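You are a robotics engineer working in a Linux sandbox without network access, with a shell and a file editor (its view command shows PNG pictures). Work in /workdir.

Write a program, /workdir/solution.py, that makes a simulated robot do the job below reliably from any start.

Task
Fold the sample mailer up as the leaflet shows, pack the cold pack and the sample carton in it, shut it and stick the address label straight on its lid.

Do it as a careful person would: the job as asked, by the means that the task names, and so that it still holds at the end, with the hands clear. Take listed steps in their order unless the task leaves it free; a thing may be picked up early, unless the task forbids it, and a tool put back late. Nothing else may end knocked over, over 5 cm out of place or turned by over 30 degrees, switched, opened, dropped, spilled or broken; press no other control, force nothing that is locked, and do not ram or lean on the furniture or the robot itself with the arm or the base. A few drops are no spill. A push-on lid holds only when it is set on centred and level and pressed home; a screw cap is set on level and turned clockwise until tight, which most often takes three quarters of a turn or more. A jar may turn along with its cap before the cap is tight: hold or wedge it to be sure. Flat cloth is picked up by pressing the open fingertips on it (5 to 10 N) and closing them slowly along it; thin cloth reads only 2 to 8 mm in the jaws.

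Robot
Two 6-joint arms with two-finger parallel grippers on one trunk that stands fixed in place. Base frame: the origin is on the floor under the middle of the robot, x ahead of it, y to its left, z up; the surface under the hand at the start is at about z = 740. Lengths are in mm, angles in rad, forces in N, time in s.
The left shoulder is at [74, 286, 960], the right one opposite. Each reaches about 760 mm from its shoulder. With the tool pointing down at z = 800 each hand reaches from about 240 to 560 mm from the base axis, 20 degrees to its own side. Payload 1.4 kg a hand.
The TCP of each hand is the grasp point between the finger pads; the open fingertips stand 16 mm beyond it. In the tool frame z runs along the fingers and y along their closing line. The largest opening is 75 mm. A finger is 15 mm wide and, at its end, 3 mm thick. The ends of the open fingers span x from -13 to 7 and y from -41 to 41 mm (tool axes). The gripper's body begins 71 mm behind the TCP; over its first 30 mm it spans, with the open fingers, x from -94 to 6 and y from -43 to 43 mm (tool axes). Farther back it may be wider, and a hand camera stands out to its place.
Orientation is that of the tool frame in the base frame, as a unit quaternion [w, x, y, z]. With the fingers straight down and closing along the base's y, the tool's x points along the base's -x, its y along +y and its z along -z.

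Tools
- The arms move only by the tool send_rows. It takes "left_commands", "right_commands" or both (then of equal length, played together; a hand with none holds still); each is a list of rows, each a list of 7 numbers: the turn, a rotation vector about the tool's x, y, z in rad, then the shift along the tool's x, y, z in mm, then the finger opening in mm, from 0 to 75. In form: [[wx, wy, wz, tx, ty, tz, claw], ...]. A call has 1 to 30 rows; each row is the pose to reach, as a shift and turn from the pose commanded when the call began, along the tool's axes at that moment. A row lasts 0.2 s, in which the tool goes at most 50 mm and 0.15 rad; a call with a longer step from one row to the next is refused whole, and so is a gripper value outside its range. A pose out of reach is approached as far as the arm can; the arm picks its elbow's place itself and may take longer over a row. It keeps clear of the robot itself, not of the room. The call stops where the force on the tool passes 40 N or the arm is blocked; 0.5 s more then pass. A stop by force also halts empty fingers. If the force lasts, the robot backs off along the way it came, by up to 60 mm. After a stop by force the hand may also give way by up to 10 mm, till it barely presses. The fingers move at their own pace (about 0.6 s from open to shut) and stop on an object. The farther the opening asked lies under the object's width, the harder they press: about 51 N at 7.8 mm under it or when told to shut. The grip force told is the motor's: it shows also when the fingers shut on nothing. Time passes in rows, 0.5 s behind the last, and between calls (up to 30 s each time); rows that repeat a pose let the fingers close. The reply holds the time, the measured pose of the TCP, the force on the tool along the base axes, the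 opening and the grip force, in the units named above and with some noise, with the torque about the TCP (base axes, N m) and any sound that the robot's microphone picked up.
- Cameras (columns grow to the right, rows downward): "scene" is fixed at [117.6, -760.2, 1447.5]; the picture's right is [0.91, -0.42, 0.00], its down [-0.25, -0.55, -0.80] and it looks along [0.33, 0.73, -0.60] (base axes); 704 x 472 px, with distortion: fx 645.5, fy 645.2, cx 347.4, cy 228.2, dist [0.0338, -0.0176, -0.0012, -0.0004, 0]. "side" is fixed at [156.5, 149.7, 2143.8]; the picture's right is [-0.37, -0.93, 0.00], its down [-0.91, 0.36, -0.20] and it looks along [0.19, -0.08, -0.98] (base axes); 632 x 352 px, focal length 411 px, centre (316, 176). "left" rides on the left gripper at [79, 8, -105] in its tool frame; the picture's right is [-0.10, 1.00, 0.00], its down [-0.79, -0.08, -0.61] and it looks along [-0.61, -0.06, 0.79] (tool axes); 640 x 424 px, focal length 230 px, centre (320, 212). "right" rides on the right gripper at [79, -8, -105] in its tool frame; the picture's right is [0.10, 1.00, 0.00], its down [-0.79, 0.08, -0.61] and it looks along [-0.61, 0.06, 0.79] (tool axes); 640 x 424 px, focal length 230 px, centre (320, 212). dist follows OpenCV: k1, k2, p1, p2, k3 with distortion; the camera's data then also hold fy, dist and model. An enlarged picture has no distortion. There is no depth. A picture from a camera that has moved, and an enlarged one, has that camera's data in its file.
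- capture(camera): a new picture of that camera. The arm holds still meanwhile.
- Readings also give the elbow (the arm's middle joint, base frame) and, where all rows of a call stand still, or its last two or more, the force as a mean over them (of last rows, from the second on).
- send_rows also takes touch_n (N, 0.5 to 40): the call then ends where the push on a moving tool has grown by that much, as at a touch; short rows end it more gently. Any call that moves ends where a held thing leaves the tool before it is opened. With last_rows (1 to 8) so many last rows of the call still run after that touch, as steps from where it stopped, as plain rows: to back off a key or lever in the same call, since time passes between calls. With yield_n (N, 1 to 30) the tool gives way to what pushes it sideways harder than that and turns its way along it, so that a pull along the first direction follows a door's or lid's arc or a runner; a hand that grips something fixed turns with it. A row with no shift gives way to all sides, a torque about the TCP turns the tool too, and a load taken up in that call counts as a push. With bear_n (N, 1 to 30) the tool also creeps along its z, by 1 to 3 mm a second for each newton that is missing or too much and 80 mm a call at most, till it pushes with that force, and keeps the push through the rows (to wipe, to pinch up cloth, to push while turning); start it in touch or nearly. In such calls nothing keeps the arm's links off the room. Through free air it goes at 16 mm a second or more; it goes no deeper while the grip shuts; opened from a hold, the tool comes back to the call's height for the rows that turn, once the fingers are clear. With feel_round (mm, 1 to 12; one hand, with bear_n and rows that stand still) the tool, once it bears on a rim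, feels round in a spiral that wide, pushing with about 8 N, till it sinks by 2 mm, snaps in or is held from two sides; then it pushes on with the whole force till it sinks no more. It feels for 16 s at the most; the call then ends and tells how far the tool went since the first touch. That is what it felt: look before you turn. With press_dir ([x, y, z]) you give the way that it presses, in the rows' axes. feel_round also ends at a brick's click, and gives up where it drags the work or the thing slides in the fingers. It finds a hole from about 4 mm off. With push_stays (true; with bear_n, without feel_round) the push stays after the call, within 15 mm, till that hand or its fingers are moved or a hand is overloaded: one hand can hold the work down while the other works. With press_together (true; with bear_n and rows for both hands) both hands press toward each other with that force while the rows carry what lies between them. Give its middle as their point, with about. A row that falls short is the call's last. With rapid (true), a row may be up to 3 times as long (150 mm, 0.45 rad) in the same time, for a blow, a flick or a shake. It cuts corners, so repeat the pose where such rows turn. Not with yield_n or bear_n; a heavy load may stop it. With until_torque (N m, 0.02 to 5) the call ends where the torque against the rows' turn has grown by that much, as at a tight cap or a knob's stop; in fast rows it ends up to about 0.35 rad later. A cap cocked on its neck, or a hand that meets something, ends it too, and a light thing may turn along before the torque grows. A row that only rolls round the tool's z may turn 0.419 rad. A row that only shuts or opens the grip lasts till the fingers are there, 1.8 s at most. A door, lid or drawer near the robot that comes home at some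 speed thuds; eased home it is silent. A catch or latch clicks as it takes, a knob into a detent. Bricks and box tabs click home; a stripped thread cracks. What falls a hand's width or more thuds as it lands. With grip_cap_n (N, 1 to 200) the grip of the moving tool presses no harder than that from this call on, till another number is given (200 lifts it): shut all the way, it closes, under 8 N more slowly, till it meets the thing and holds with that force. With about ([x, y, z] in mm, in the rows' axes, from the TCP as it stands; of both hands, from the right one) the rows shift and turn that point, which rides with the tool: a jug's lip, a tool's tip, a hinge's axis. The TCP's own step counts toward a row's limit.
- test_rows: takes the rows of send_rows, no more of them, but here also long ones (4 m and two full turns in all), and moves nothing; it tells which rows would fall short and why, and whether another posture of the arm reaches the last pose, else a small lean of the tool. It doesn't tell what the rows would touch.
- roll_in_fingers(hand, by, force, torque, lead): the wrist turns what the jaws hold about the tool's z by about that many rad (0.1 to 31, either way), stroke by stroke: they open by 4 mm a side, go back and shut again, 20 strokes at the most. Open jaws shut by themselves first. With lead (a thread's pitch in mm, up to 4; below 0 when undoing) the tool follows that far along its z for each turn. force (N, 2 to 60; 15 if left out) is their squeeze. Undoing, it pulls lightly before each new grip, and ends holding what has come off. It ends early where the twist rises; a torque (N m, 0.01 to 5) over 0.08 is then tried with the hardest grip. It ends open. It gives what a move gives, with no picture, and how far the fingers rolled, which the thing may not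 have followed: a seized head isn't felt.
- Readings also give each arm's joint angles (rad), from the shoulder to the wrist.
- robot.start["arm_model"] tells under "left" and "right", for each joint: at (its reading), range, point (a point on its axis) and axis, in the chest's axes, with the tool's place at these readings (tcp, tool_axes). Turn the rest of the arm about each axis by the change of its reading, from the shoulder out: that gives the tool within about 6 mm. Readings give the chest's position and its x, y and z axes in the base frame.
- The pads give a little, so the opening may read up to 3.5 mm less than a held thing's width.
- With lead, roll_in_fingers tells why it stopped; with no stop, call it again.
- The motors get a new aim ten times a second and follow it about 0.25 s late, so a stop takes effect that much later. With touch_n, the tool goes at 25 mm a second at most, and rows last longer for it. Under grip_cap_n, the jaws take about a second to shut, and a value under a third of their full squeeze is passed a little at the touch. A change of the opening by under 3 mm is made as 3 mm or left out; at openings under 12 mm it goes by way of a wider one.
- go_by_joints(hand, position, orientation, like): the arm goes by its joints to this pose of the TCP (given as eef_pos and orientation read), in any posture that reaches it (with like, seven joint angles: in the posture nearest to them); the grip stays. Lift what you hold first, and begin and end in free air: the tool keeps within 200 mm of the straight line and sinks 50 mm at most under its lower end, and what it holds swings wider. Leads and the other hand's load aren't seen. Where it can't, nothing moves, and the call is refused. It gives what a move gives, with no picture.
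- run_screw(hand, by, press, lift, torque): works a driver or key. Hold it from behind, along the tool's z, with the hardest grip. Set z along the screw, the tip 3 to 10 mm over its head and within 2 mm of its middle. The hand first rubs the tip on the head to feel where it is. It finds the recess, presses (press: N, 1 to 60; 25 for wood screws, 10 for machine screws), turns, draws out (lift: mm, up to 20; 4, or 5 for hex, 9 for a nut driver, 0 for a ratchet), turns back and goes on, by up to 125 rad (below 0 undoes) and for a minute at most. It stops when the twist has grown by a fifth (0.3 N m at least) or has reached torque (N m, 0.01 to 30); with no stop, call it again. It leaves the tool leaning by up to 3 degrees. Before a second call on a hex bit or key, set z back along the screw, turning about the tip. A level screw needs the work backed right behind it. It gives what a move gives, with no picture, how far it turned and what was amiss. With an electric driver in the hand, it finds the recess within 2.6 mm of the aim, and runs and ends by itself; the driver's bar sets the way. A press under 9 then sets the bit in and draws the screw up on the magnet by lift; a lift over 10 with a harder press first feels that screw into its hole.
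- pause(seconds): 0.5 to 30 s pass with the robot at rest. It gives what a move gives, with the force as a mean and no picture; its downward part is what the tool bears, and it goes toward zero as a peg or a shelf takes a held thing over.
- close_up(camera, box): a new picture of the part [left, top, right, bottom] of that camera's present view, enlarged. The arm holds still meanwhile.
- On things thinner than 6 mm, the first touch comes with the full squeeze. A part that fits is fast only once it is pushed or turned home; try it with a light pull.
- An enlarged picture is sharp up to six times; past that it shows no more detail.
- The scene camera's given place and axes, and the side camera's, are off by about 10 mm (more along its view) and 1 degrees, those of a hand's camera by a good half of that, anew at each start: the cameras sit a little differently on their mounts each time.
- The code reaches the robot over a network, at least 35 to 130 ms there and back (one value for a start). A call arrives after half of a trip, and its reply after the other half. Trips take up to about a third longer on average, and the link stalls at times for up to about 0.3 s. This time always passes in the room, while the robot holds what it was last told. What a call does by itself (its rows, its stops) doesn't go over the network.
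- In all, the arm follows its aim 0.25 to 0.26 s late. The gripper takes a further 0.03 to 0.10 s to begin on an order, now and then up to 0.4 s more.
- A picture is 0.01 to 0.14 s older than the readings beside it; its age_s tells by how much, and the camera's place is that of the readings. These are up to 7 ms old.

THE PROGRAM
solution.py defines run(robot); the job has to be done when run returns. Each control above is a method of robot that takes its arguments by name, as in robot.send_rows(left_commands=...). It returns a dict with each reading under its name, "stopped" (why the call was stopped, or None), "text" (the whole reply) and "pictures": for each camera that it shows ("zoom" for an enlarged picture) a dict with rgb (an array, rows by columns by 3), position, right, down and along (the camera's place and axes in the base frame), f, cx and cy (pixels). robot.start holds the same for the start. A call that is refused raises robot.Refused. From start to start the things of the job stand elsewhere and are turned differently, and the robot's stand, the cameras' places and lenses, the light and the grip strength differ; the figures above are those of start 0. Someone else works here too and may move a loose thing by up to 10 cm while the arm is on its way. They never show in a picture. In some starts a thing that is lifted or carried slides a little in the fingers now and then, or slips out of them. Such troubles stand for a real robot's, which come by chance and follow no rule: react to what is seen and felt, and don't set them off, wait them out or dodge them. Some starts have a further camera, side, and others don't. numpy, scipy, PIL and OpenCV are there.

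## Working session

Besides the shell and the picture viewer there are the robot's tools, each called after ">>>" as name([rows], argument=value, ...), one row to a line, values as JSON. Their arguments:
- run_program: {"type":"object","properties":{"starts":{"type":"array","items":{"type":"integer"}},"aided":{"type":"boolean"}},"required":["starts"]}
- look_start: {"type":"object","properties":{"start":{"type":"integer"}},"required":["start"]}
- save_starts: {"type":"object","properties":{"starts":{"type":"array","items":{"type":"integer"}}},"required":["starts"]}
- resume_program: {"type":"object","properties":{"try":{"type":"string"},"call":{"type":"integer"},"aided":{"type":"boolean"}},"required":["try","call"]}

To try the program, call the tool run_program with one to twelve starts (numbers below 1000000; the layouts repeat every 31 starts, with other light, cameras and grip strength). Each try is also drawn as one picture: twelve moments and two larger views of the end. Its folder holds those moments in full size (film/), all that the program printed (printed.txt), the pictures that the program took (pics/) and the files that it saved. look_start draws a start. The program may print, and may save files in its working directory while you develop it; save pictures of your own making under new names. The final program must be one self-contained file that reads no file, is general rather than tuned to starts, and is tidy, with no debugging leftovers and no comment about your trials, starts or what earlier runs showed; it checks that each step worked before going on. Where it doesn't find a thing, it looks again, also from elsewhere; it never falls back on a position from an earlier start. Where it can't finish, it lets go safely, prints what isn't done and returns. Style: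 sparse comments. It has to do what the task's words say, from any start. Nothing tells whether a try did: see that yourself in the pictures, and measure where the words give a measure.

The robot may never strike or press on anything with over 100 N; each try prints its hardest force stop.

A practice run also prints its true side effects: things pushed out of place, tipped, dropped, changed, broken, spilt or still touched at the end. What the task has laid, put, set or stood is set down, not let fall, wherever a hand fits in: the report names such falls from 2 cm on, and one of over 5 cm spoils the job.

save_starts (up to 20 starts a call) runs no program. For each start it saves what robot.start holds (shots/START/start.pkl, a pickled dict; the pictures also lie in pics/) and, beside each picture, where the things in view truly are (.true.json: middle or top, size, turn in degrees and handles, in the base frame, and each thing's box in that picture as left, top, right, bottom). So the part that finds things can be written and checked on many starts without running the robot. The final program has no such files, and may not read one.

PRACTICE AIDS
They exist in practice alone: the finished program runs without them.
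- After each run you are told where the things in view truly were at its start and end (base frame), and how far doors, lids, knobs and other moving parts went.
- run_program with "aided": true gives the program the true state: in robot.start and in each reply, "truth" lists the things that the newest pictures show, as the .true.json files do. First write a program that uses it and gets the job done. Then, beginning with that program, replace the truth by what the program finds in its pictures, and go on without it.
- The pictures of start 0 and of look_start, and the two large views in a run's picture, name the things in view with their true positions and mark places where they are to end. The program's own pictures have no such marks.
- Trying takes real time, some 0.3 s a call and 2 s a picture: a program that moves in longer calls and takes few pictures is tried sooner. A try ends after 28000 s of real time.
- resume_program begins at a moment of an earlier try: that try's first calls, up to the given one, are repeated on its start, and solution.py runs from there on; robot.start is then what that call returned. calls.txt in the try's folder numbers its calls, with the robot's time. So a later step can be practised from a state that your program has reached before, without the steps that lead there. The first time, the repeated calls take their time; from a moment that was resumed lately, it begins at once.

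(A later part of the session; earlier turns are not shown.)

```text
truly, parts that move: sample mailer left inner wall turns from 90 (shut) to 0 (open) degrees: -0 at the start, -0 to 111.7 on the way, 90.4 at the end; sample mailer left wall top turns from 90 (shut) to 0 (open) degrees: -0 at the start, -0 to 90.6 on the way, 88.9 at the end; sample mailer left front ear turns from 90 (shut) to 0 (open) degrees: -0 at the start, -0 to 172 on the way, 89.5 at the end; sample mailer left outer wall turns from 90 (shut) to 0 (open) degrees: -0 at the start, -7.4 to 90.6 on the way, 89.6 at the end; sample mailer left back ear turns from 90 (shut) to 0 (open) degrees: 0 at the start, -35.8 to 172 on the way, 89.5 at the end; sample mailer front wall turns from 90 (shut) to 0 (open) degrees: 0 at the start, 0 to 91.3 on the way, 89.4 at the end; sample mailer tuck flap turns from 90 (shut) to 0 (open) degrees: -0 at the start, -0 to 133.3 on the way, 88.1 at the end; sample mailer left lid wing turns from 90 (shut) to 0 (open) degrees: 0 at the start, 0 to 172 on the way, 103.1 at the end
[249] stop in take_front<pull_to_site stopped in row 3 (left hand): the force on the tool passed its limit at 40 N (the readings are from after the 
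[256] failed take_front_left gaps 59.7 60.2 FW36 BW54 LID-2 LBE11 RBE-2
[262] stop in take_front<pull_to_site stopped in row 5 (left hand): the held thing left the tool; the commanded pose is now the measured one
[328] stop in take_front<raise_walls stopped in row 5 (left hand): the held thing left the tool; the commanded pose is now the measured one
[454] stub seat left 4 
[464] failed roll_side_left gaps 59.5 2.2 FW90 BW87 LFE90 LBE90 LO50 LT51 LI66 RFE94 RBE90
[504] stub seat right 1 
[633] stub lay -30.0
done calls 847 pics 296 2249s

start 98: the program ran to its end; ended at 1479 s after 784 calls; force stops 0; side effects: none; picture: runs/111_start98/film.png
truly, at the start (base frame, mm): sample mailer middle [387.0, 43.0, 741.0], turned -11.0 degrees; cold pack middle [607.0, 480.0, 749.0], turned 46.0 degrees; sample mailer inside top [388.0, 47.0, 743.0], turned -11.0 degrees; sample carton middle [481.0, 431.0, 749.0], turned 103.0 degrees; address label middle [537.0, -176.0, 816.0], turned -89.0 degrees; sample mailer left front ear middle [262.0, -24.0, 741.0], turned to -0.0 degrees (shut 90.0, open 0.0); sample mailer front wall middle [371.0, -45.0, 741.0], turned to 0.0 degrees (shut 90.0, open 0.0); sample mailer left outer wall middle [270.0, 66.0, 741.0], turned to -0.0 degrees (shut 90.0, open 0.0); sample mailer left wall top middle [235.0, 72.0, 741.0], turned to -0.0 degrees (shut 90.0, open 0.0); sample mailer left inner wall middle [202.0, 79.0, 741.0], turned to -0.0 degrees (shut 90.0, open 0.0); sample mailer left back ear middle [295.0, 152.0, 741.0], turned to 0.0 degrees (shut 90.0, open 0.0); sample mailer right front ear middle [480.0, -65.0, 741.0], turned to -0.0 degrees (shut 90.0, open 0.0); sample mailer back wall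 middle [404.0, 132.0, 741.0], turned to -0.0 degrees (shut 90.0, open 0.0); sample mailer right outer wall middle [505.0, 21.0, 741.0], turned to -0.0 degrees (shut 90.0, open 0.0); sample mailer right wall top middle [540.0, 14.0, 741.0], turned to 0.0 degrees (shut 90.0, open 0.0); sample mailer left lid wing middle [323.0, 239.0, 741.0], turned to 0.0 degrees (shut 90.0, open 0.0)
truly, at the end (base frame, mm): sample mailer middle [374.0, 115.0, 741.0], turned -88.0 degrees; cold pack middle [380.0, 82.0, 752.0], turned 3.0 degrees; sample mailer inside top [378.0, 115.0, 743.0], turned -88.0 degrees; sample carton middle [378.0, 145.0, 752.0], turned 2.0 degrees; address label middle [375.0, 99.0, 804.0], turned -86.0 degrees; sample mailer left wall top middle [371.0, 200.0, 805.0], turned to 89.0 degrees (shut 90.0, open 0.0); sample mailer left front ear middle [338.0, 199.0, 772.0], turned to 89.5 degrees (shut 90.0, open 0.0); sample mailer left outer wall middle [371.0, 203.0, 773.0], turned to 89.6 degrees (shut 90.0, open 0.0); sample mailer left inner wall middle [371.0, 196.0, 774.0], turned to 90.3 degrees (shut 90.0, open 0.0); sample mailer left lid wing middle [372.0, 187.0, 779.0], turned to 103.2 degrees (shut 90.0, open 0.0); sample mailer left back ear middle [403.0, 201.0, 771.0], turned to 89.5 degrees (shut 90.0, open 0.0); sample mailer front wall middle [315.0, 113.0, 773.0], turned to 89.3 degrees (shut 90.0, open 0.0); sample mailer tuck flap middle [318.0, 113.0, 772.0], turned to 88.4 degrees (shut 90.0, open 0.0); sample mailer lid middle [375.0, 115.0, 802.0], turned to 91.2 degrees (shut 90.0, open 0.0); sample mailer back wall middle [433.0, 117.0, 773.0], turned to 91.1 degrees (shut 90.0, open 0.0)
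truly, parts that move: sample mailer left front ear turns from 90 (shut) to 0 (open) degrees: -0 at the start, -0 to 172 on the way, 89.5 at the end; sample mailer front wall turns from 90 (shut) to 0 (open) degrees: 0 at the start, 0 to 90.7 on the way, 89.3 at the end; sample mailer left outer wall turns from 90 (shut) to 0 (open) degrees: -0 at the start, -6 to 90.6 on the way, 89.6 at the end; sample mailer left wall top turns from 90 (shut) to 0 (open) degrees: -0 at the start, -0 to 98.2 on the way, 89 at the end; sample mailer left inner wall turns from 90 (shut) to 0 (open) degrees: -0 at the start, -0 to 111.3 on the way, 90.3 at the end; sample mailer left back ear turns from 90 (shut) to 0 (open) degrees: 0 at the start, -33.4 to 172 on the way, 89.5 at the end; sample mailer right front ear turns from 90 (shut) to 0 (open) degrees: -0 at the start, -0 to 172 on the way, 89.6 at the end; sample mailer back wall turns from 90 (shut) to 0 (open) degrees: -0 at the start, -0 to 149.9 on the way, 91.1 at the end
[269] stop in take_front<raise_walls stopped in row 5 (left hand): the held thing left the tool; the commanded pose is now the measured one
[415] stop in roll_side<roll_sides stopped in row 6 (left hand): the held thing left the tool; the commanded pose is now the measured one
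[418] stub seat left 4 
[429] failed roll_side_left gaps 59.8 2.1 FW89 BW86 LFE90 LBE90 LO52 LT17 LI119 RFE95 RBE91
[471] stub seat right 1 
[554] stub lay 36.0
done calls 784 pics 267 2101s

start 18: the program ran to its end; ended at 1469 s after 786 calls; force stops 0; side effects: none; picture: runs/111_start18/film.png
truly, at the start (base frame, mm): sample mailer middle [376.0, 134.0, 741.0], turned -76.0 degrees; cold pack middle [595.0, 405.0, 749.0], turned 60.0 degrees; sample mailer inside top [380.0, 134.0, 743.0], turned -76.0 degrees; sample carton middle [470.0, 385.0, 749.0], turned 141.0 degrees; address label middle [495.0, -149.0, 816.0], turned -103.0 degrees; sample mailer left wall top middle [340.0, 284.0, 741.0], turned to 0.0 degrees (shut 90.0, open 0.0); sample mailer left inner wall middle [332.0, 317.0, 741.0], turned to 0.0 degrees (shut 90.0, open 0.0); sample mailer right front ear middle [316.0, 4.0, 741.0], turned to -0.0 degrees (shut 90.0, open 0.0); sample mailer left outer wall middle [348.0, 250.0, 741.0], turned to -0.0 degrees (shut 90.0, open 0.0); sample mailer left back ear middle [437.0, 263.0, 741.0], turned to 0.0 degrees (shut 90.0, open 0.0); sample mailer front wall middle [289.0, 112.0, 741.0], turned to 0.0 degrees (shut 90.0, open 0.0); sample mailer left front ear middle [264.0, 221.0, 741.0], turned to -0.0 degrees (shut 90.0, open 0.0); sample mailer right outer wall middle [405.0, 17.0, 741.0], turned to -0.0 degrees (shut 90.0, open 0.0); sample mailer right wall top middle [413.0, -17.0, 741.0], turned to 0.0 degrees (shut 90.0, open 0.0); sample mailer right inner wall middle [421.0, -50.0, 741.0], turned to 0.0 degrees (shut 90.0, open 0.0); sample mailer left lid wing middle [528.0, 274.0, 741.0],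 turned to 0.0 degrees (shut 90.0, open 0.0)
truly, at the end (base frame, mm): sample mailer middle [370.0, 71.0, 741.0], turned -97.0 degrees; cold pack middle [370.0, 33.0, 752.0], turned -7.0 degrees; sample mailer inside top [374.0, 71.0, 743.0], turned -97.0 degrees; sample carton middle [380.0, 96.0, 752.0], turned 173.0 degrees; address label middle [368.0, 60.0, 804.0], turned -98.0 degrees; sample mailer left wall top middle [381.0, 156.0, 805.0], turned to 89.5 degrees (shut 90.0, open 0.0); sample mailer left front ear middle [348.0, 160.0, 772.0], turned to 89.5 degrees (shut 90.0, open 0.0); sample mailer left outer wall middle [381.0, 159.0, 773.0], turned to 89.6 degrees (shut 90.0, open 0.0); sample mailer left inner wall middle [380.0, 152.0, 774.0], turned to 89.8 degrees (shut 90.0, open 0.0); sample mailer left lid wing middle [380.0, 142.0, 779.0], turned to 103.1 degrees (shut 90.0, open 0.0); sample mailer left back ear middle [413.0, 152.0, 771.0], turned to 89.5 degrees (shut 90.0, open 0.0); sample mailer front wall middle [311.0, 79.0, 773.0], turned to 89.3 degrees (shut 90.0, open 0.0); sample mailer tuck flap middle [314.0, 78.0, 772.0], turned to 88.4 degrees (shut 90.0, open 0.0); sample mailer lid middle [371.0, 71.0, 802.0], turned to 91.2 degrees (shut 90.0, open 0.0)
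truly, parts that move: sample mailer left wall top turns from 90 (shut) to 0 (open) degrees: 0 at the start, 0 to 93.3 on the way, 89.5 at the end; sample mailer left inner wall turns from 90 (shut) to 0 (open) degrees: 0 at the start, 0 to 112.1 on the way, 89.8 at the end; sample mailer right front ear turns from 90 (shut) to 0 (open) degrees: -0 at the start, -0 to 172 on the way, 89.6 at the end; sample mailer left outer wall turns from 90 (shut) to 0 (open) degrees: -0 at the start, -6.7 to 90.6 on the way, 89.6 at the end; sample mailer left back ear turns from 90 (shut) to 0 (open) degrees: 0 at the start, -27.3 to 172 on the way, 89.5 at the end; sample mailer front wall turns from 90 (shut) to 0 (open) degrees: 0 at the start, 0 to 91.1 on the way, 89.3 at the end; sample mailer left front ear turns from 90 (shut) to 0 (open) degrees: -0 at the start, -0 to 172 on the way, 89.5 at the end; sample mailer right outer wall turns from 90 (shut) to 0 (open) degrees: -0 at the start, -0 to 90.5 on the way, 89.6 at the end
[200] stop in take_front<pull_to_site stopped in row 6 (left hand): the held thing left the tool; the commanded pose is now the measured one
[400] stub seat left 1 
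[410] failed roll_side_left gaps 60.5 2.2 FW91 BW86 LFE90 LBE90 LO51 LT31 LI87 RFE95 RBE89
[452] stop in roll_side<roll_sides stopped in row 6 (right hand): the held thing left the tool; the commanded pose is now the measured one
[455] stub seat right 4 
[574] stub lay -30.0
done calls 786 pics 276 2118s

start 144: the program ran to its end; ended at 1491 s after 783 calls; force stops 0; side effects: none; picture: runs/111_start144/film.png
truly, at the start (base frame, mm): sample mailer middle [343.0, 57.0, 741.0], turned -73.0 degrees; cold pack middle [351.0, 457.0, 749.0], turned -21.0 degrees; sample mailer inside top [347.0, 58.0, 743.0], turned -73.0 degrees; sample carton middle [505.0, 362.0, 749.0], turned -180.0 degrees; address label middle [302.0, -342.0, 816.0], turned -54.0 degrees; sample mailer right front ear middle [291.0, -76.0, 741.0], turned to -0.0 degrees (shut 90.0, open 0.0); sample mailer left wall top middle [297.0, 205.0, 741.0], turned to 0.0 degrees (shut 90.0, open 0.0); sample mailer left inner wall middle [287.0, 237.0, 741.0], turned to 0.0 degrees (shut 90.0, open 0.0); sample mailer left outer wall middle [308.0, 171.0, 741.0], turned to -0.0 degrees (shut 90.0, open 0.0); sample mailer front wall middle [257.0, 30.0, 741.0], turned to 0.0 degrees (shut 90.0, open 0.0); sample mailer left back ear middle [395.0, 189.0, 741.0], turned to 0.0 degrees (shut 90.0, open 0.0); sample mailer right outer wall middle [379.0, -58.0, 741.0], turned to -0.0 degrees (shut 90.0, open 0.0); sample mailer right wall top middle [389.0, -91.0, 741.0], turned to 0.0 degrees (shut 90.0, open 0.0); sample mailer left front ear middle [225.0, 136.0, 741.0], turned to -0.0 degrees (shut 90.0, open 0.0); sample mailer right inner wall middle [399.0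, -124.0, 741.0], turned to 0.0 degrees (shut 90.0, open 0.0); sample mailer left lid wing middle [485.0, 206.0, 741.0], turned to 0.0 degrees (shut 90.0, open 0.0)
truly, at the end (base frame, mm): sample mailer middle [408.0, 119.0, 741.0], turned -71.0 degrees; cold pack middle [424.0, 84.0, 752.0], turned 19.0 degrees; sample mailer inside top [412.0, 120.0, 743.0], turned -71.0 degrees; sample carton middle [405.0, 150.0, 752.0], turned -161.0 degrees; address label middle [409.0, 100.0, 804.0], turned -65.0 degrees; label feeder middle [352.0, -306.0, 777.0], turned -54.0 degrees; sample mailer left wall top middle [380.0, 199.0, 805.0], turned to 89.0 degrees (shut 90.0, open 0.0); sample mailer left front ear middle [349.0, 189.0, 772.0], turned to 89.5 degrees (shut 90.0, open 0.0); sample mailer left outer wall middle [379.0, 203.0, 773.0], turned to 89.6 degrees (shut 90.0, open 0.0); sample mailer left inner wall middle [382.0, 196.0, 774.0], turned to 90.4 degrees (shut 90.0, open 0.0); sample mailer left back ear middle [411.0, 210.0, 771.0], turned to 89.5 degrees (shut 90.0, open 0.0); sample mailer left lid wing middle [386.0, 187.0, 779.0], turned to 103.1 degrees (shut 90.0, open 0.0); sample mailer lid middle [408.0, 119.0, 802.0], turned to 91.4 degrees (shut 90.0, open 0.0); sample mailer front wall middle [352.0, 100.0, 773.0], turned to 89.5 degrees (shut 90.0, open 0.0); sample mailer tuck flap middle [354.0, 101.0, 772.0], turned to 88.2 degrees (shut 90.0, open 0.0); sample mailer back wall middle [463.0, 137.0, 773.0], turned to 90.9 degrees (shut 90.0, open 0.0)
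truly, parts that move: sample mailer right front ear turns from 90 (shut) to 0 (open) degrees: -0 at the start, -0 to 172 on the way, 89.5 at the end; sample mailer left wall top turns from 90 (shut) to 0 (open) degrees: 0 at the start, 0 to 97.9 on the way, 89 at the end; sample mailer left inner wall turns from 90 (shut) to 0 (open) degrees: 0 at the start, 0 to 111.4 on the way, 90.4 at the end; sample mailer left outer wall turns from 90 (shut) to 0 (open) degrees: -0 at the start, -6.4 to 90.6 on the way, 89.6 at the end; sample mailer front wall turns from 90 (shut) to 0 (open) degrees: 0 at the start, 0 to 90.7 on the way, 89.5 at the end; sample mailer left back ear turns from 90 (shut) to 0 (open) degrees: 0 at the start, -31.4 to 172 on the way, 89.5 at the end; sample mailer right outer wall turns from 90 (shut) to 0 (open) degrees: -0 at the start, -0 to 90.5 on the way, 89.6 at the end; sample mailer right wall top turns from 90 (shut) to 0 (open) degrees: 0 at the start, -0.3 to 99.5 on the way, 88.6 at the end
[385] stub seat left 4 
[395] failed roll_side_left gaps 59.6 2.1 FW92 BW85 LFE90 LBE90 LO51 LT49 LI67 RFE95 RBE90
[436] stub seat right 1 
[526] stub lay 36.0
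ENDED in 9 sticking the label on: Trouble('the label does not lie straight on the lid') calls 783 pics 288 2113s

start 15: the program ran to its end; ended at 1521 s after 833 calls; force stops 1, the hardest at 40 N; side effects: none; picture: runs/111_start15/film.png
truly, at the start (base frame, mm): sample mailer middle [431.0, 145.0, 741.0], turned 57.0 degrees; cold pack middle [545.0, 401.0, 749.0], turned -125.0 degrees; sample mailer inside top [427.0, 147.0, 743.0], turned 57.0 degrees; sample carton middle [315.0, 576.0, 749.0], turned 92.0 degrees; address label middle [417.0, -281.0, 816.0], turned -84.0 degrees; sample mailer left inner wall middle [329.0, -14.0, 741.0], turned to 0.0 degrees (shut 90.0, open 0.0); sample mailer left wall top middle [347.0, 15.0, 741.0], turned to 0.0 degrees (shut 90.0, open 0.0); sample mailer left back ear middle [296.0, 99.0, 741.0], turned to 0.0 degrees (shut 90.0, open 0.0); sample mailer left outer wall middle [366.0, 44.0, 741.0], turned to -0.0 degrees (shut 90.0, open 0.0); sample mailer lid middle [280.0, 242.0, 741.0], turned to -0.0 degrees (shut 90.0, open 0.0); sample mailer left lid wing middle [225.0, 158.0, 741.0], turned to 0.0 degrees (shut 90.0, open 0.0); sample mailer tuck flap middle [208.0, 288.0, 741.0], turned to -0.0 degrees (shut 90.0, open 0.0); sample mailer right lid wing middle [333.0, 327.0, 741.0], turned to 0.0 degrees (shut 90.0, open 0.0); sample mailer back wall middle [355.0, 194.0, 741.0], turned to -0.0 degrees (shut 90.0, open 0.0); sample mailer left front ear middle [446.0, 3.0, 741.0], turned to -0.0 degrees (shut 90.0, open 0.0); sample mailer right back ear middle [416.0, 287.0, 741.0], turned to 0.0 degrees (shut 90.0, open 0.0)
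truly, at the end (base frame, mm): sample mailer middle [402.0, 126.0, 741.0], turned -75.0 degrees; cold pack middle [416.0, 93.0, 752.0], turned -165.0 degrees; sample mailer inside top [406.0, 127.0, 743.0], turned -75.0 degrees; sample carton middle [396.0, 154.0, 752.0], turned 14.0 degrees; address label middle [406.0, 118.0, 804.0], turned -77.0 degrees; sample mailer left wall top middle [380.0, 208.0, 805.0], turned to 89.2 degrees (shut 90.0, open 0.0); sample mailer left front ear middle [348.0, 200.0, 772.0], turned to 89.5 degrees (shut 90.0, open 0.0); sample mailer left outer wall middle [379.0, 212.0, 773.0], turned to 89.6 degrees (shut 90.0, open 0.0); sample mailer left inner wall middle [381.0, 205.0, 774.0], turned to 90.2 degrees (shut 90.0, open 0.0); sample mailer left lid wing middle [384.0, 196.0, 779.0], turned to 103.1 degrees (shut 90.0, open 0.0); sample mailer left back ear middle [411.0, 217.0, 771.0], turned to 89.5 degrees (shut 90.0, open 0.0); label feeder middle [477.0, -273.0, 777.0], turned -84.0 degrees; sample mailer lid middle [403.0, 126.0, 802.0], turned to 91.5 degrees (shut 90.0, open 0.0); sample mailer front wall middle [345.0, 111.0, 773.0], turned to 89.4 degrees (shut 90.0, open 0.0); sample mailer tuck flap middle [348.0, 111.0, 772.0], turned to 88.1 degrees (shut 90.0, open 0.0); sample mailer back wall middle [459.0, 141.0, 773.0], turned to 90.8 degrees (shut 90.0, open 0.0)
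truly, parts that move: sample mailer left inner wall turns from 90 (shut) to 0 (open) degrees: 0 at the start, 0 to 111.7 on the way, 90.2 at the end; sample mailer left wall top turns from 90 (shut) to 0 (open) degrees: 0 at the start, 0 to 96.8 on the way, 89.2 at the end; sample mailer left back ear turns from 90 (shut) to 0 (open) degrees: 0 at the start, -30.3 to 172 on the way, 89.5 at the end; sample mailer left outer wall turns from 90 (shut) to 0 (open) degrees: -0 at the start, -6 to 90.6 on the way, 89.6 at the end; sample mailer lid turns from 90 (shut) to 0 (open) degrees: -0 at the start, -3.2 to 91.5 on the way, 91.5 at the end; sample mailer left lid wing turns from 90 (shut) to 0 (open) degrees: 0 at the start, 0 to 172 on the way, 103.1 at the end; sample mailer tuck flap turns from 90 (shut) to 0 (open) degrees: -0 at the start, -0 to 134.8 on the way, 88.1 at the end; sample mailer right lid wing turns from 90 (shut) to 0 (open) degrees: 0 at the start, 0 to 150.6 on the way, 89.1 at the end
[297] stop in take_front<raise_walls stopped in row 4 (left hand): the held thing left the tool; the commanded pose is now the measured one
[299] stop in recover<take_front stopped in row 4 (left hand): the force on the tool passed its limit at 40 N (the readings are from after the 
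[306] failed take_front_left gaps 59.8 59.8 FW37 BW79 LBE-8 RBE-15
[454] stop in roll_side<roll_sides stopped in row 6 (left hand): the held thing left the tool; the commanded pose is now the measured one
[457] stub seat left 1 
[468] failed roll_side_left gaps 59.5 2.0 FW90 BW82 LFE90 LBE90 LO51 LT30 LI89 RFE93 RBE89
[510] stub seat right 4 
[634] stub lay -30.0
done calls 833 pics 282 2173s

start 16: the program ran to its end; ended at 1420 s after 741 calls; force stops 0; side effects: none; picture: runs/111_start16/film.png
truly, at the start (base frame, mm): sample mailer middle [441.0, 112.0, 741.0], turned -89.0 degrees; cold pack middle [543.0, 429.0, 749.0], turned 109.0 degrees; sample mailer inside top [445.0, 112.0, 743.0], turned -89.0 degrees; sample carton middle [361.0, 412.0, 749.0], turned 177.0 degrees; address label middle [485.0, -301.0, 816.0], turned -54.0 degrees; sample mailer right front ear middle [355.0, -1.0, 741.0], turned to -0.0 degrees (shut 90.0, open 0.0); sample mailer left front ear middle [349.0, 221.0, 741.0], turned to -0.0 degrees (shut 90.0, open 0.0); sample mailer left inner wall middle [437.0, 301.0, 741.0], turned to 0.0 degrees (shut 90.0, open 0.0); sample mailer left wall top middle [437.0, 267.0, 741.0], turned to 0.0 degrees (shut 90.0, open 0.0); sample mailer left outer wall middle [438.0, 232.0, 741.0], turned to -0.0 degrees (shut 90.0, open 0.0); sample mailer front wall middle [351.0, 110.0, 741.0], turned to 0.0 degrees (shut 90.0, open 0.0); sample mailer right wall top middle [445.0, -43.0, 741.0], turned to 0.0 degrees (shut 90.0, open 0.0); sample mailer right outer wall middle [444.0, -8.0, 741.0], turned to -0.0 degrees (shut 90.0, open 0.0); sample mailer right inner wall middle [446.0, -77.0, 741.0],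 turned to 0.0 degrees (shut 90.0, open 0.0); sample mailer left back ear middle [528.0, 225.0, 741.0], turned to 0.0 degrees (shut 90.0, open 0.0); sample mailer right back ear middle [533.0, 3.0, 741.0], turned to 0.0 degrees (shut 90.0, open 0.0)
truly, at the end (base frame, mm): sample mailer middle [389.0, 129.0, 741.0], turned -81.0 degrees; cold pack middle [400.0, 95.0, 752.0], turned -171.0 degrees; sample mailer inside top [393.0, 130.0, 743.0], turned -81.0 degrees; sample carton middle [392.0, 160.0, 752.0], turned -171.0 degrees; address label middle [391.0, 120.0, 804.0], turned -81.0 degrees; sample mailer left wall top middle [376.0, 213.0, 805.0], turned to 89.0 degrees (shut 90.0, open 0.0); sample mailer left front ear middle [343.0, 208.0, 772.0], turned to 89.5 degrees (shut 90.0, open 0.0); sample mailer left outer wall middle [375.0, 217.0, 773.0], turned to 89.6 degrees (shut 90.0, open 0.0); sample mailer left inner wall middle [376.0, 209.0, 774.0], turned to 90.4 degrees (shut 90.0, open 0.0); sample mailer left lid wing middle [379.0, 200.0, 779.0], turned to 103.2 degrees (shut 90.0, open 0.0); sample mailer left back ear middle [407.0, 218.0, 771.0], turned to 89.5 degrees (shut 90.0, open 0.0); label feeder middle [534.0, -265.0, 777.0], turned -54.0 degrees; sample mailer lid middle [390.0, 129.0, 802.0], turned to 91.5 degrees (shut 90.0, open 0.0); sample mailer front wall middle [330.0, 120.0, 773.0], turned to 89.4 degrees (shut 90.0, open 0.0); sample mailer tuck flap middle [333.0, 120.0, 772.0], turned to 88.1 degrees (shut 90.0, open 0.0); sample mailer back wall middle [447.0, 138.0, 773.0], turned to 90.8 degrees (shut 90.0, open 0.0)
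truly, parts that move: sample mailer right front ear turns from 90 (shut) to 0 (open) degrees: -0 at the start, -0 to 172 on the way, 89.5 at the end; sample mailer left front ear turns from 90 (shut) to 0 (open) degrees: -0 at the start, -0 to 172 on the way, 89.5 at the end; sample mailer left inner wall turns from 90 (shut) to 0 (open) degrees: 0 at the start, 0 to 112.3 on the way, 90.4 at the end; sample mailer left wall top turns from 90 (shut) to 0 (open) degrees: 0 at the start, 0 to 97.2 on the way, 89 at the end; sample mailer left outer wall turns from 90 (shut) to 0 (open) degrees: -0 at the start, -5.7 to 90.6 on the way, 89.6 at the end; sample mailer front wall turns from 90 (shut) to 0 (open) degrees: 0 at the start, 0 to 92.3 on the way, 89.4 at the end; sample mailer right wall top turns from 90 (shut) to 0 (open) degrees: 0 at the start, -0.3 to 99.3 on the way, 90.6 at the end; sample mailer right outer wall turns from 90 (shut) to 0 (open) degrees: -0 at the start, -0.4 to 90.5 on the way, 89.6 at the end
[233] stop in take_front<raise_walls stopped in row 8 (left hand): the held thing left the tool; the commanded pose is now the measured one
[369] stub seat left 1 
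[379] failed roll_side_left gaps 60.5 2.0 FW90 BW86 LFE90 LBE90 LO51 LT20 LI100 RFE97 RBE89
[419] stub seat right 4 
[504] stub lay 36.0
done calls 741 pics 262 1983s

start 19: the program ran to its end; ended at 1432 s after 773 calls; force stops 0; side effects: none; picture: runs/111_start19/film.png
truly, at the start (base frame, mm): sample mailer middle [343.0, -11.0, 741.0], turned -109.0 degrees; cold pack middle [437.0, 291.0, 749.0], turned -127.0 degrees; sample mailer inside top [347.0, -12.0, 743.0], turned -109.0 degrees; sample carton middle [303.0, 308.0, 749.0], turned 133.0 degrees; address label middle [387.0, -309.0, 816.0], turned -122.0 degrees; sample mailer left front ear middle [294.0, 123.0, 741.0], turned to -0.0 degrees (shut 90.0, open 0.0); sample mailer right front ear middle [223.0, -87.0, 741.0], turned to -0.0 degrees (shut 90.0, open 0.0); sample mailer right outer wall middle [304.0, -124.0, 741.0], turned to -0.0 degrees (shut 90.0, open 0.0); sample mailer right wall top middle [293.0, -157.0, 741.0], turned to 0.0 degrees (shut 90.0, open 0.0); sample mailer right inner wall middle [282.0, -190.0, 741.0], turned to 0.0 degrees (shut 90.0, open 0.0); sample mailer left wall top middle [393.0, 136.0, 741.0], turned to 0.0 degrees (shut 90.0, open 0.0); sample mailer left outer wall middle [381.0, 103.0, 741.0], turned to -0.0 degrees (shut 90.0, open 0.0); sample mailer left inner wall middle [404.0, 168.0, 741.0], turned to 0.0 degrees (shut 90.0, open 0.0); sample mailer front wall middle [257.0, 18.0, 741.0], turned to 0.0 degrees (shut 90.0, open 0.0); sample mailer right back ear middle [391.0, -145.0, 741.0], turned to 0.0 degrees (shut 90.0, open 0.0); sample mailer back wall middle [429.0, -40.0, 741.0], turned to -0.0 degrees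 (shut 90.0, open 0.0)
truly, at the end (base frame, mm): sample mailer middle [391.0, 117.0, 741.0], turned -79.0 degrees; cold pack middle [402.0, 82.0, 752.0], turned -170.0 degrees; sample mailer inside top [394.0, 118.0, 743.0], turned -79.0 degrees; sample carton middle [392.0, 147.0, 752.0], turned -170.0 degrees; address label middle [393.0, 106.0, 804.0], turned -79.0 degrees; label feeder middle [439.0, -341.0, 777.0], turned -122.0 degrees; sample mailer left wall top middle [375.0, 201.0, 804.0], turned to 92.0 degrees (shut 90.0, open 0.0); sample mailer left front ear middle [342.0, 195.0, 772.0], turned to 89.5 degrees (shut 90.0, open 0.0); sample mailer left outer wall middle [374.0, 204.0, 773.0], turned to 89.6 degrees (shut 90.0, open 0.0); sample mailer left inner wall middle [376.0, 197.0, 773.0], turned to 87.4 degrees (shut 90.0, open 0.0); sample mailer left lid wing middle [378.0, 188.0, 779.0], turned to 103.2 degrees (shut 90.0, open 0.0); sample mailer left back ear middle [407.0, 207.0, 771.0], turned to 89.5 degrees (shut 90.0, open 0.0); sample mailer lid middle [391.0, 117.0, 802.0], turned to 91.5 degrees (shut 90.0, open 0.0); sample mailer front wall middle [332.0, 107.0, 773.0], turned to 89.4 degrees (shut 90.0, open 0.0); sample mailer tuck flap middle [335.0, 107.0, 772.0], turned to 88.1 degrees (shut 90.0, open 0.0); sample mailer back wall middle [448.0, 128.0, 773.0], turned to 90.8 degrees (shut 90.0, open 0.0)
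truly, parts that move: sample mailer left front ear turns from 90 (shut) to 0 (open) degrees: -0 at the start, -0 to 172 on the way, 89.5 at the end; sample mailer right front ear turns from 90 (shut) to 0 (open) degrees: -0 at the start, -0 to 172 on the way, 89.5 at the end; sample mailer right outer wall turns from 90 (shut) to 0 (open) degrees: -0 at the start, -0 to 90.5 on the way, 89.6 at the end; sample mailer right wall top turns from 90 (shut) to 0 (open) degrees: 0 at the start, -0.3 to 99.4 on the way, 89.9 at the end; sample mailer right inner wall turns from 90 (shut) to 0 (open) degrees: 0 at the start, 0 to 109.4 on the way, 89.5 at the end; sample mailer left wall top turns from 90 (shut) to 0 (open) degrees: 0 at the start, 0 to 98.4 on the way, 92 at the end; sample mailer left outer wall turns from 90 (shut) to 0 (open) degrees: -0 at the start, -8.2 to 90.6 on the way, 89.6 at the end; sample mailer left inner wall turns from 90 (shut) to 0 (open) degrees: 0 at the start, 0 to 108.6 on the way, 87.4 at the end
[214] stop in take_front<pull_to_site stopped in row 5 (left hand): the held thing left the tool; the commanded pose is now the measured one
[399] stub seat left 1 
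[445] stop in roll_side<roll_sides stopped in row 6 (right hand): the held thing left the tool; the commanded pose is now the measured one
[448] stub seat right 4 
[540] stub lay 36.0
done calls 773 pics 269 2010s

start 23: the program ran to its end; ended at 1526 s after 825 calls; force stops 0; side effects: none; picture: runs/111_start23/film.png
truly, at the start (base frame, mm): sample mailer middle [404.0, 9.0, 741.0], turned -26.0 degrees; cold pack middle [599.0, 387.0, 749.0], turned -90.0 degrees; sample mailer inside top [405.0, 13.0, 743.0], turned -26.0 degrees; sample carton middle [439.0, 398.0, 749.0], turned 0.0 degrees; address label middle [414.0, -316.0, 816.0], turned -91.0 degrees; label feeder middle [475.0, -317.0, 777.0], turned -91.0 degrees; sample mailer left lid wing middle [391.0, 215.0, 741.0], turned to 0.0 degrees (shut 90.0, open 0.0); sample mailer left back ear middle [342.0, 138.0, 741.0], turned to 0.0 degrees (shut 90.0, open 0.0); sample mailer left inner wall middle [233.0, 91.0, 741.0], turned to -0.0 degrees (shut 90.0, open 0.0); sample mailer left wall top middle [264.0, 76.0, 741.0], turned to -0.0 degrees (shut 90.0, open 0.0); sample mailer left outer wall middle [295.0, 61.0, 741.0], turned to -0.0 degrees (shut 90.0, open 0.0); sample mailer lid middle [481.0, 171.0, 741.0], turned to -0.0 degrees (shut 90.0, open 0.0); sample mailer back wall middle [443.0, 91.0, 741.0], turned to -0.0 degrees (shut 90.0, open 0.0); sample mailer tuck flap middle [518.0, 248.0, 741.0], turned to -0.0 degrees (shut 90.0, open 0.0); sample mailer left front ear middle [265.0, -23.0, 741.0], turned to -0.0 degrees (shut 90.0, open 0.0); sample mailer right lid wing middle [572.0, 128.0, 741.0], turned to 0.0 degrees (shut 90.0, open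 0.0)
truly, at the end (base frame, mm): sample mailer middle [389.0, 119.0, 741.0], turned -78.0 degrees; cold pack middle [401.0, 86.0, 752.0], turned -168.0 degrees; sample mailer inside top [393.0, 120.0, 743.0], turned -78.0 degrees; sample carton middle [390.0, 149.0, 752.0], turned 12.0 degrees; address label middle [391.0, 109.0, 804.0], turned -78.0 degrees; label feeder middle [475.0, -317.0, 777.0], turned -91.0 degrees; sample mailer left wall top middle [371.0, 203.0, 805.0], turned to 89.0 degrees (shut 90.0, open 0.0); sample mailer left outer wall middle [371.0, 206.0, 773.0], turned to 89.6 degrees (shut 90.0, open 0.0); sample mailer left inner wall middle [372.0, 199.0, 774.0], turned to 90.3 degrees (shut 90.0, open 0.0); sample mailer left lid wing middle [375.0, 190.0, 779.0], turned to 103.2 degrees (shut 90.0, open 0.0); sample mailer lid middle [390.0, 119.0, 802.0], turned to 91.5 degrees (shut 90.0, open 0.0); sample mailer front wall middle [331.0, 107.0, 773.0], turned to 89.4 degrees (shut 90.0, open 0.0); sample mailer tuck flap middle [334.0, 108.0, 772.0], turned to 88.1 degrees (shut 90.0, open 0.0); sample mailer back wall middle [446.0, 132.0, 773.0], turned to 90.8 degrees (shut 90.0, open 0.0)
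truly, parts that move: sample mailer left lid wing turns from 90 (shut) to 0 (open) degrees: 0 at the start, 0 to 172 on the way, 103.2 at the end; sample mailer left back ear turns from 90 (shut) to 0 (open) degrees: 0 at the start, -29.4 to 172 on the way, 89.5 at the end; sample mailer left inner wall turns from 90 (shut) to 0 (open) degrees: -0 at the start, -0 to 111.5 on the way, 90.3 at the end; sample mailer left wall top turns from 90 (shut) to 0 (open) degrees: -0 at the start, -0 to 99.3 on the way, 89 at the end; sample mailer left outer wall turns from 90 (shut) to 0 (open) degrees: -0 at the start, -5.7 to 90.5 on the way, 89.6 at the end; sample mailer lid turns from 90 (shut) to 0 (open) degrees: -0 at the start, -2.8 to 91.5 on the way, 91.5 at the end; sample mailer back wall turns from 90 (shut) to 0 (open) degrees: -0 at the start, -2.3 to 148.6 on the way, 90.8 at the end; sample mailer tuck flap turns from 90 (shut) to 0 (open) degrees: -0 at the start, -0 to 136.1 on the way, 88.1 at the end
[406] stub seat left 1 
[416] failed roll_side_left gaps 60.5 2.3 FW91 BW86 LFE90 LBE90 LO51 LT55 LI61 RFE93 RBE86
[456] stub seat right 4 
[548] stub lay 36.0
[593] stop in bring_over<pack stopped in row 10 (left hand): the held thing left the tool; the commanded pose is now the measured one
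done calls 825 pics 293 2124s

start 24: the program ran to its end; ended at 1478 s after 790 calls; force stops 1, the hardest at 44 N; side effects: none; picture: runs/111_start24/film.png
truly, at the start (base frame, mm): sample mailer middle [437.0, 61.0, 741.0], turned -51.0 degrees; cold pack middle [443.0, 501.0, 749.0], turned 93.0 degrees; sample mailer inside top [440.0, 63.0, 743.0], turned -51.0 degrees; sample carton middle [307.0, 430.0, 749.0], turned -7.0 degrees; address label middle [475.0, -290.0, 816.0], turned -114.0 degrees; sample mailer left inner wall middle [319.0, 209.0, 741.0], turned to 0.0 degrees (shut 90.0, open 0.0); sample mailer left wall top middle [341.0, 182.0, 741.0], turned to 0.0 degrees (shut 90.0, open 0.0); sample mailer left outer wall middle [362.0, 155.0, 741.0], turned to -0.0 degrees (shut 90.0, open 0.0); sample mailer left back ear middle [438.0, 203.0, 741.0], turned to 0.0 degrees (shut 90.0, open 0.0); sample mailer left front ear middle [298.0, 92.0, 741.0], turned to -0.0 degrees (shut 90.0, open 0.0); label feeder middle [530.0, -315.0, 777.0], turned -114.0 degrees; sample mailer left lid wing middle [515.0, 252.0, 741.0], turned to 0.0 degrees (shut 90.0, open 0.0); sample mailer back wall middle [508.0, 117.0, 741.0], turned to -0.0 degrees (shut 90.0, open 0.0); sample mailer front wall middle [367.0, 5.0, 741.0], turned to 0.0 degrees (shut 90.0, open 0.0); sample mailer lid middle [577.0, 173.0, 741.0], turned to -0.0 degrees (shut 90.0, open 0.0); sample mailer right front ear middle [437.0, -82.0, 741.0], turned to -0.0 degrees (shut 90.0, open 0.0)
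truly, at the end (base frame, mm): sample mailer middle [400.0, 101.0, 741.0], turned -78.0 degrees; cold pack middle [411.0, 69.0, 752.0], turned 12.0 degrees; sample mailer inside top [404.0, 102.0, 743.0], turned -78.0 degrees; sample carton middle [398.0, 129.0, 752.0], turned 12.0 degrees; address label middle [408.0, 86.0, 804.0], turned -78.0 degrees; sample mailer left wall top middle [382.0, 184.0, 804.0], turned to 91.1 degrees (shut 90.0, open 0.0); sample mailer left front ear middle [349.0, 177.0, 772.0], turned to 89.5 degrees (shut 90.0, open 0.0); sample mailer left outer wall middle [381.0, 187.0, 773.0], turned to 89.6 degrees (shut 90.0, open 0.0); sample mailer left inner wall middle [383.0, 180.0, 773.0], turned to 88.2 degrees (shut 90.0, open 0.0); sample mailer left lid wing middle [385.0, 171.0, 779.0], turned to 103.2 degrees (shut 90.0, open 0.0); sample mailer left back ear middle [413.0, 191.0, 771.0], turned to 89.5 degrees (shut 90.0, open 0.0); label feeder middle [530.0, -315.0, 777.0], turned -114.0 degrees; sample mailer lid middle [400.0, 101.0, 802.0], turned to 91.1 degrees (shut 90.0, open 0.0); sample mailer front wall middle [342.0, 88.0, 773.0], turned to 89.2 degrees (shut 90.0, open 0.0); sample mailer tuck flap middle [345.0, 89.0, 772.0], turned to 88.5 degrees (shut 90.0, open 0.0)
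truly, parts that move: sample mailer left inner wall turns from 90 (shut) to 0 (open) degrees: 0 at the start, 0 to 111.4 on the way, 88.2 at the end; sample mailer left wall top turns from 90 (shut) to 0 (open) degrees: 0 at the start, 0 to 94.5 on the way, 91.1 at the end; sample mailer left outer wall turns from 90 (shut) to 0 (open) degrees: -0 at the start, -7 to 90.6 on the way, 89.6 at the end; sample mailer left back ear turns from 90 (shut) to 0 (open) degrees: 0 at the start, -35.5 to 172 on the way, 89.5 at the end; sample mailer left front ear turns from 90 (shut) to 0 (open) degrees: -0 at the start, -0 to 172 on the way, 89.5 at the end; sample mailer left lid wing turns from 90 (shut) to 0 (open) degrees: 0 at the start, -0.5 to 172 on the way, 103.2 at the end; sample mailer back wall turns from 90 (shut) to 0 (open) degrees: -0 at the start, -2.2 to 150.3 on the way, 91.2 at the end; sample mailer front wall turns from 90 (shut) to 0 (open) degrees: 0 at the start, 0 to 90.5 on the way, 89.2 at the end
[400] stub seat left 4 
[411] failed roll_side_left gaps 60.4 2.3 FW90 BW86 LFE90 LBE90 LO51 LT54 LI63 RFE96 RBE86
[451] roll_side ['right hand : row 8 (row 8: the arm would meet the other arm; short by 4.0 mm and 0.035 rad)']
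[452] roll_side ['right hand : row 1 (row 1: the arm would meet the other arm; short by 9.0 mm and 0.052 rad)']
[453] roll_side ['right hand : row 2 (row 2: the arm would meet the other arm; short by 26.0 mm and 0.07 rad)']
[455] stub seat right 1 
[466] failed roll_side_right gaps 8.5 60.5 FW90 BW88 LFE90 LBE90 LO90 LT90 LI90 RFE90 RBE90 RO51 RT57 RI60
[471] roll_side ['right hand : row 8 (row 8: the arm would meet the other arm; short by 4.0 mm and 0.052 rad)']
[472] roll_side ['right hand : row 1 (row 1: the arm would meet the other arm; short by 5.0 mm and 0.052 rad)']
[473] roll_side ['right hand : row 3 (row 3: the arm would meet the other arm; short by 19.0 mm and 0.035 rad)']
[476] stop in seat_tabs<seat_tabs stopped in row 5 (right hand): the force on the tool passed its limit at 44 N (the readings are from after the
[559] stub lay 36.0
done calls 790 pics 274 2113s

start 25: the program ran to its end; ended at 1523 s after 794 calls; force stops 0; side effects: none; picture: runs/111_start25/film.png
truly, at the start (base frame, mm): sample mailer middle [394.0, 57.0, 741.0], turned -34.0 degrees; cold pack middle [526.0, 418.0, 749.0], turned -110.0 degrees; sample mailer inside top [396.0, 61.0, 743.0], turned -34.0 degrees; sample carton middle [361.0, 414.0, 749.0], turned -48.0 degrees; address label middle [428.0, -335.0, 816.0], turned -73.0 degrees; sample mailer front wall middle [344.0, -18.0, 741.0], turned to 0.0 degrees (shut 90.0, open 0.0); sample mailer left front ear middle [252.0, 45.0, 741.0], turned to -0.0 degrees (shut 90.0, open 0.0); sample mailer left outer wall middle [294.0, 124.0, 741.0], turned to -0.0 degrees (shut 90.0, open 0.0); sample mailer right front ear middle [437.0, -79.0, 741.0], turned to -0.0 degrees (shut 90.0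, open 0.0); sample mailer left wall top middle [265.0, 144.0, 741.0], turned to -0.0 degrees (shut 90.0, open 0.0); sample mailer left inner wall middle [237.0, 163.0, 741.0], turned to -0.0 degrees (shut 90.0, open 0.0); sample mailer right outer wall middle [494.0, -9.0, 741.0], turned to -0.0 degrees (shut 90.0, open 0.0); sample mailer left back ear middle [351.0, 193.0, 741.0], turned to 0.0 degrees (shut 90.0, open 0.0); sample mailer back wall middle [444.0, 133.0, 741.0], turned to -0.0 degrees (shut 90.0, open 0.0); sample mailer right wall top middle [523.0, -29.0, 741.0], turned to 0.0 degrees (shut 90.0, open 0.0); sample mailer right inner wall middle [551.0, -48.0, 741.0], turned to 0.0 degrees (shut 90.0, open 0.0)
truly, at the end (base frame, mm): sample mailer middle [395.0, 116.0, 741.0], turned -79.0 degrees; cold pack middle [404.0, 86.0, 752.0], turned -169.0 degrees; sample mailer inside top [399.0, 117.0, 743.0], turned -79.0 degrees; sample carton middle [390.0, 147.0, 752.0], turned 11.0 degrees; address label middle [398.0, 105.0, 804.0], turned -80.0 degrees; sample mailer left wall top middle [378.0, 200.0, 805.0], turned to 89.1 degrees (shut 90.0, open 0.0); label feeder middle [486.0, -317.0, 777.0], turned -73.0 degrees; sample mailer left front ear middle [346.0, 193.0, 772.0], turned to 89.5 degrees (shut 90.0, open 0.0); sample mailer left outer wall middle [377.0, 203.0, 773.0], turned to 89.6 degrees (shut 90.0, open 0.0); sample mailer left inner wall middle [379.0, 196.0, 774.0], turned to 90.3 degrees (shut 90.0, open 0.0); sample mailer left lid wing middle [382.0, 187.0, 779.0], turned to 103.2 degrees (shut 90.0, open 0.0); sample mailer left back ear middle [410.0, 206.0, 771.0], turned to 89.5 degrees (shut 90.0, open 0.0);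 sample mailer lid middle [395.0, 116.0, 802.0], turned to 91.5 degrees (shut 90.0, open 0.0); sample mailer front wall middle [337.0, 105.0, 773.0], turned to 89.4 degrees (shut 90.0, open 0.0); sample mailer tuck flap middle [340.0, 105.0, 772.0], turned to 88.1 degrees (shut 90.0, open 0.0)
truly, parts that move: sample mailer front wall turns from 90 (shut) to 0 (open) degrees: 0 at the start, 0 to 90.6 on the way, 89.4 at the end; sample mailer left front ear turns from 90 (shut) to 0 (open) degrees: -0 at the start, -0 to 172 on the way, 89.5 at the end; sample mailer left outer wall turns from 90 (shut) to 0 (open) degrees: -0 at the start, -5.1 to 90.6 on the way, 89.6 at the end; sample mailer right front ear turns from 90 (shut) to 0 (open) degrees: -0 at the start, -0 to 172 on the way, 89.7 at the end; sample mailer left wall top turns from 90 (shut) to 0 (open) degrees: -0 at the start, -0 to 98.6 on the way, 89.1 at the end; sample mailer left inner wall turns from 90 (shut) to 0 (open) degrees: -0 at the start, -0 to 111.6 on the way, 90.3 at the end; sample mailer right outer wall turns from 90 (shut) to 0 (open) degrees: -0 at the start, -0 to 90.5 on the way, 89.6 at the end; sample mailer left back ear turns from 90 (shut) to 0 (open) degrees: 0 at the start, -32.3 to 172 on the way, 89.5 at the end
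[406] stop in roll_side<roll_sides stopped in row 6 (left hand): the held thing left the tool; the commanded pose is now the measured one
[409] stub seat left 4 
[420] failed roll_side_left gaps 60.5 2.2 FW90 BW85 LFE90 LBE90 LO51 LT17 LI103 RFE95 RBE89
[463] stop in roll_side<roll_sides stopped in row 6 (right hand): the held thing left the tool; the commanded pose is now the measured one
[466] stub seat right 1 
[561] stub lay 36.0
done calls 794 pics 283 2205s
```

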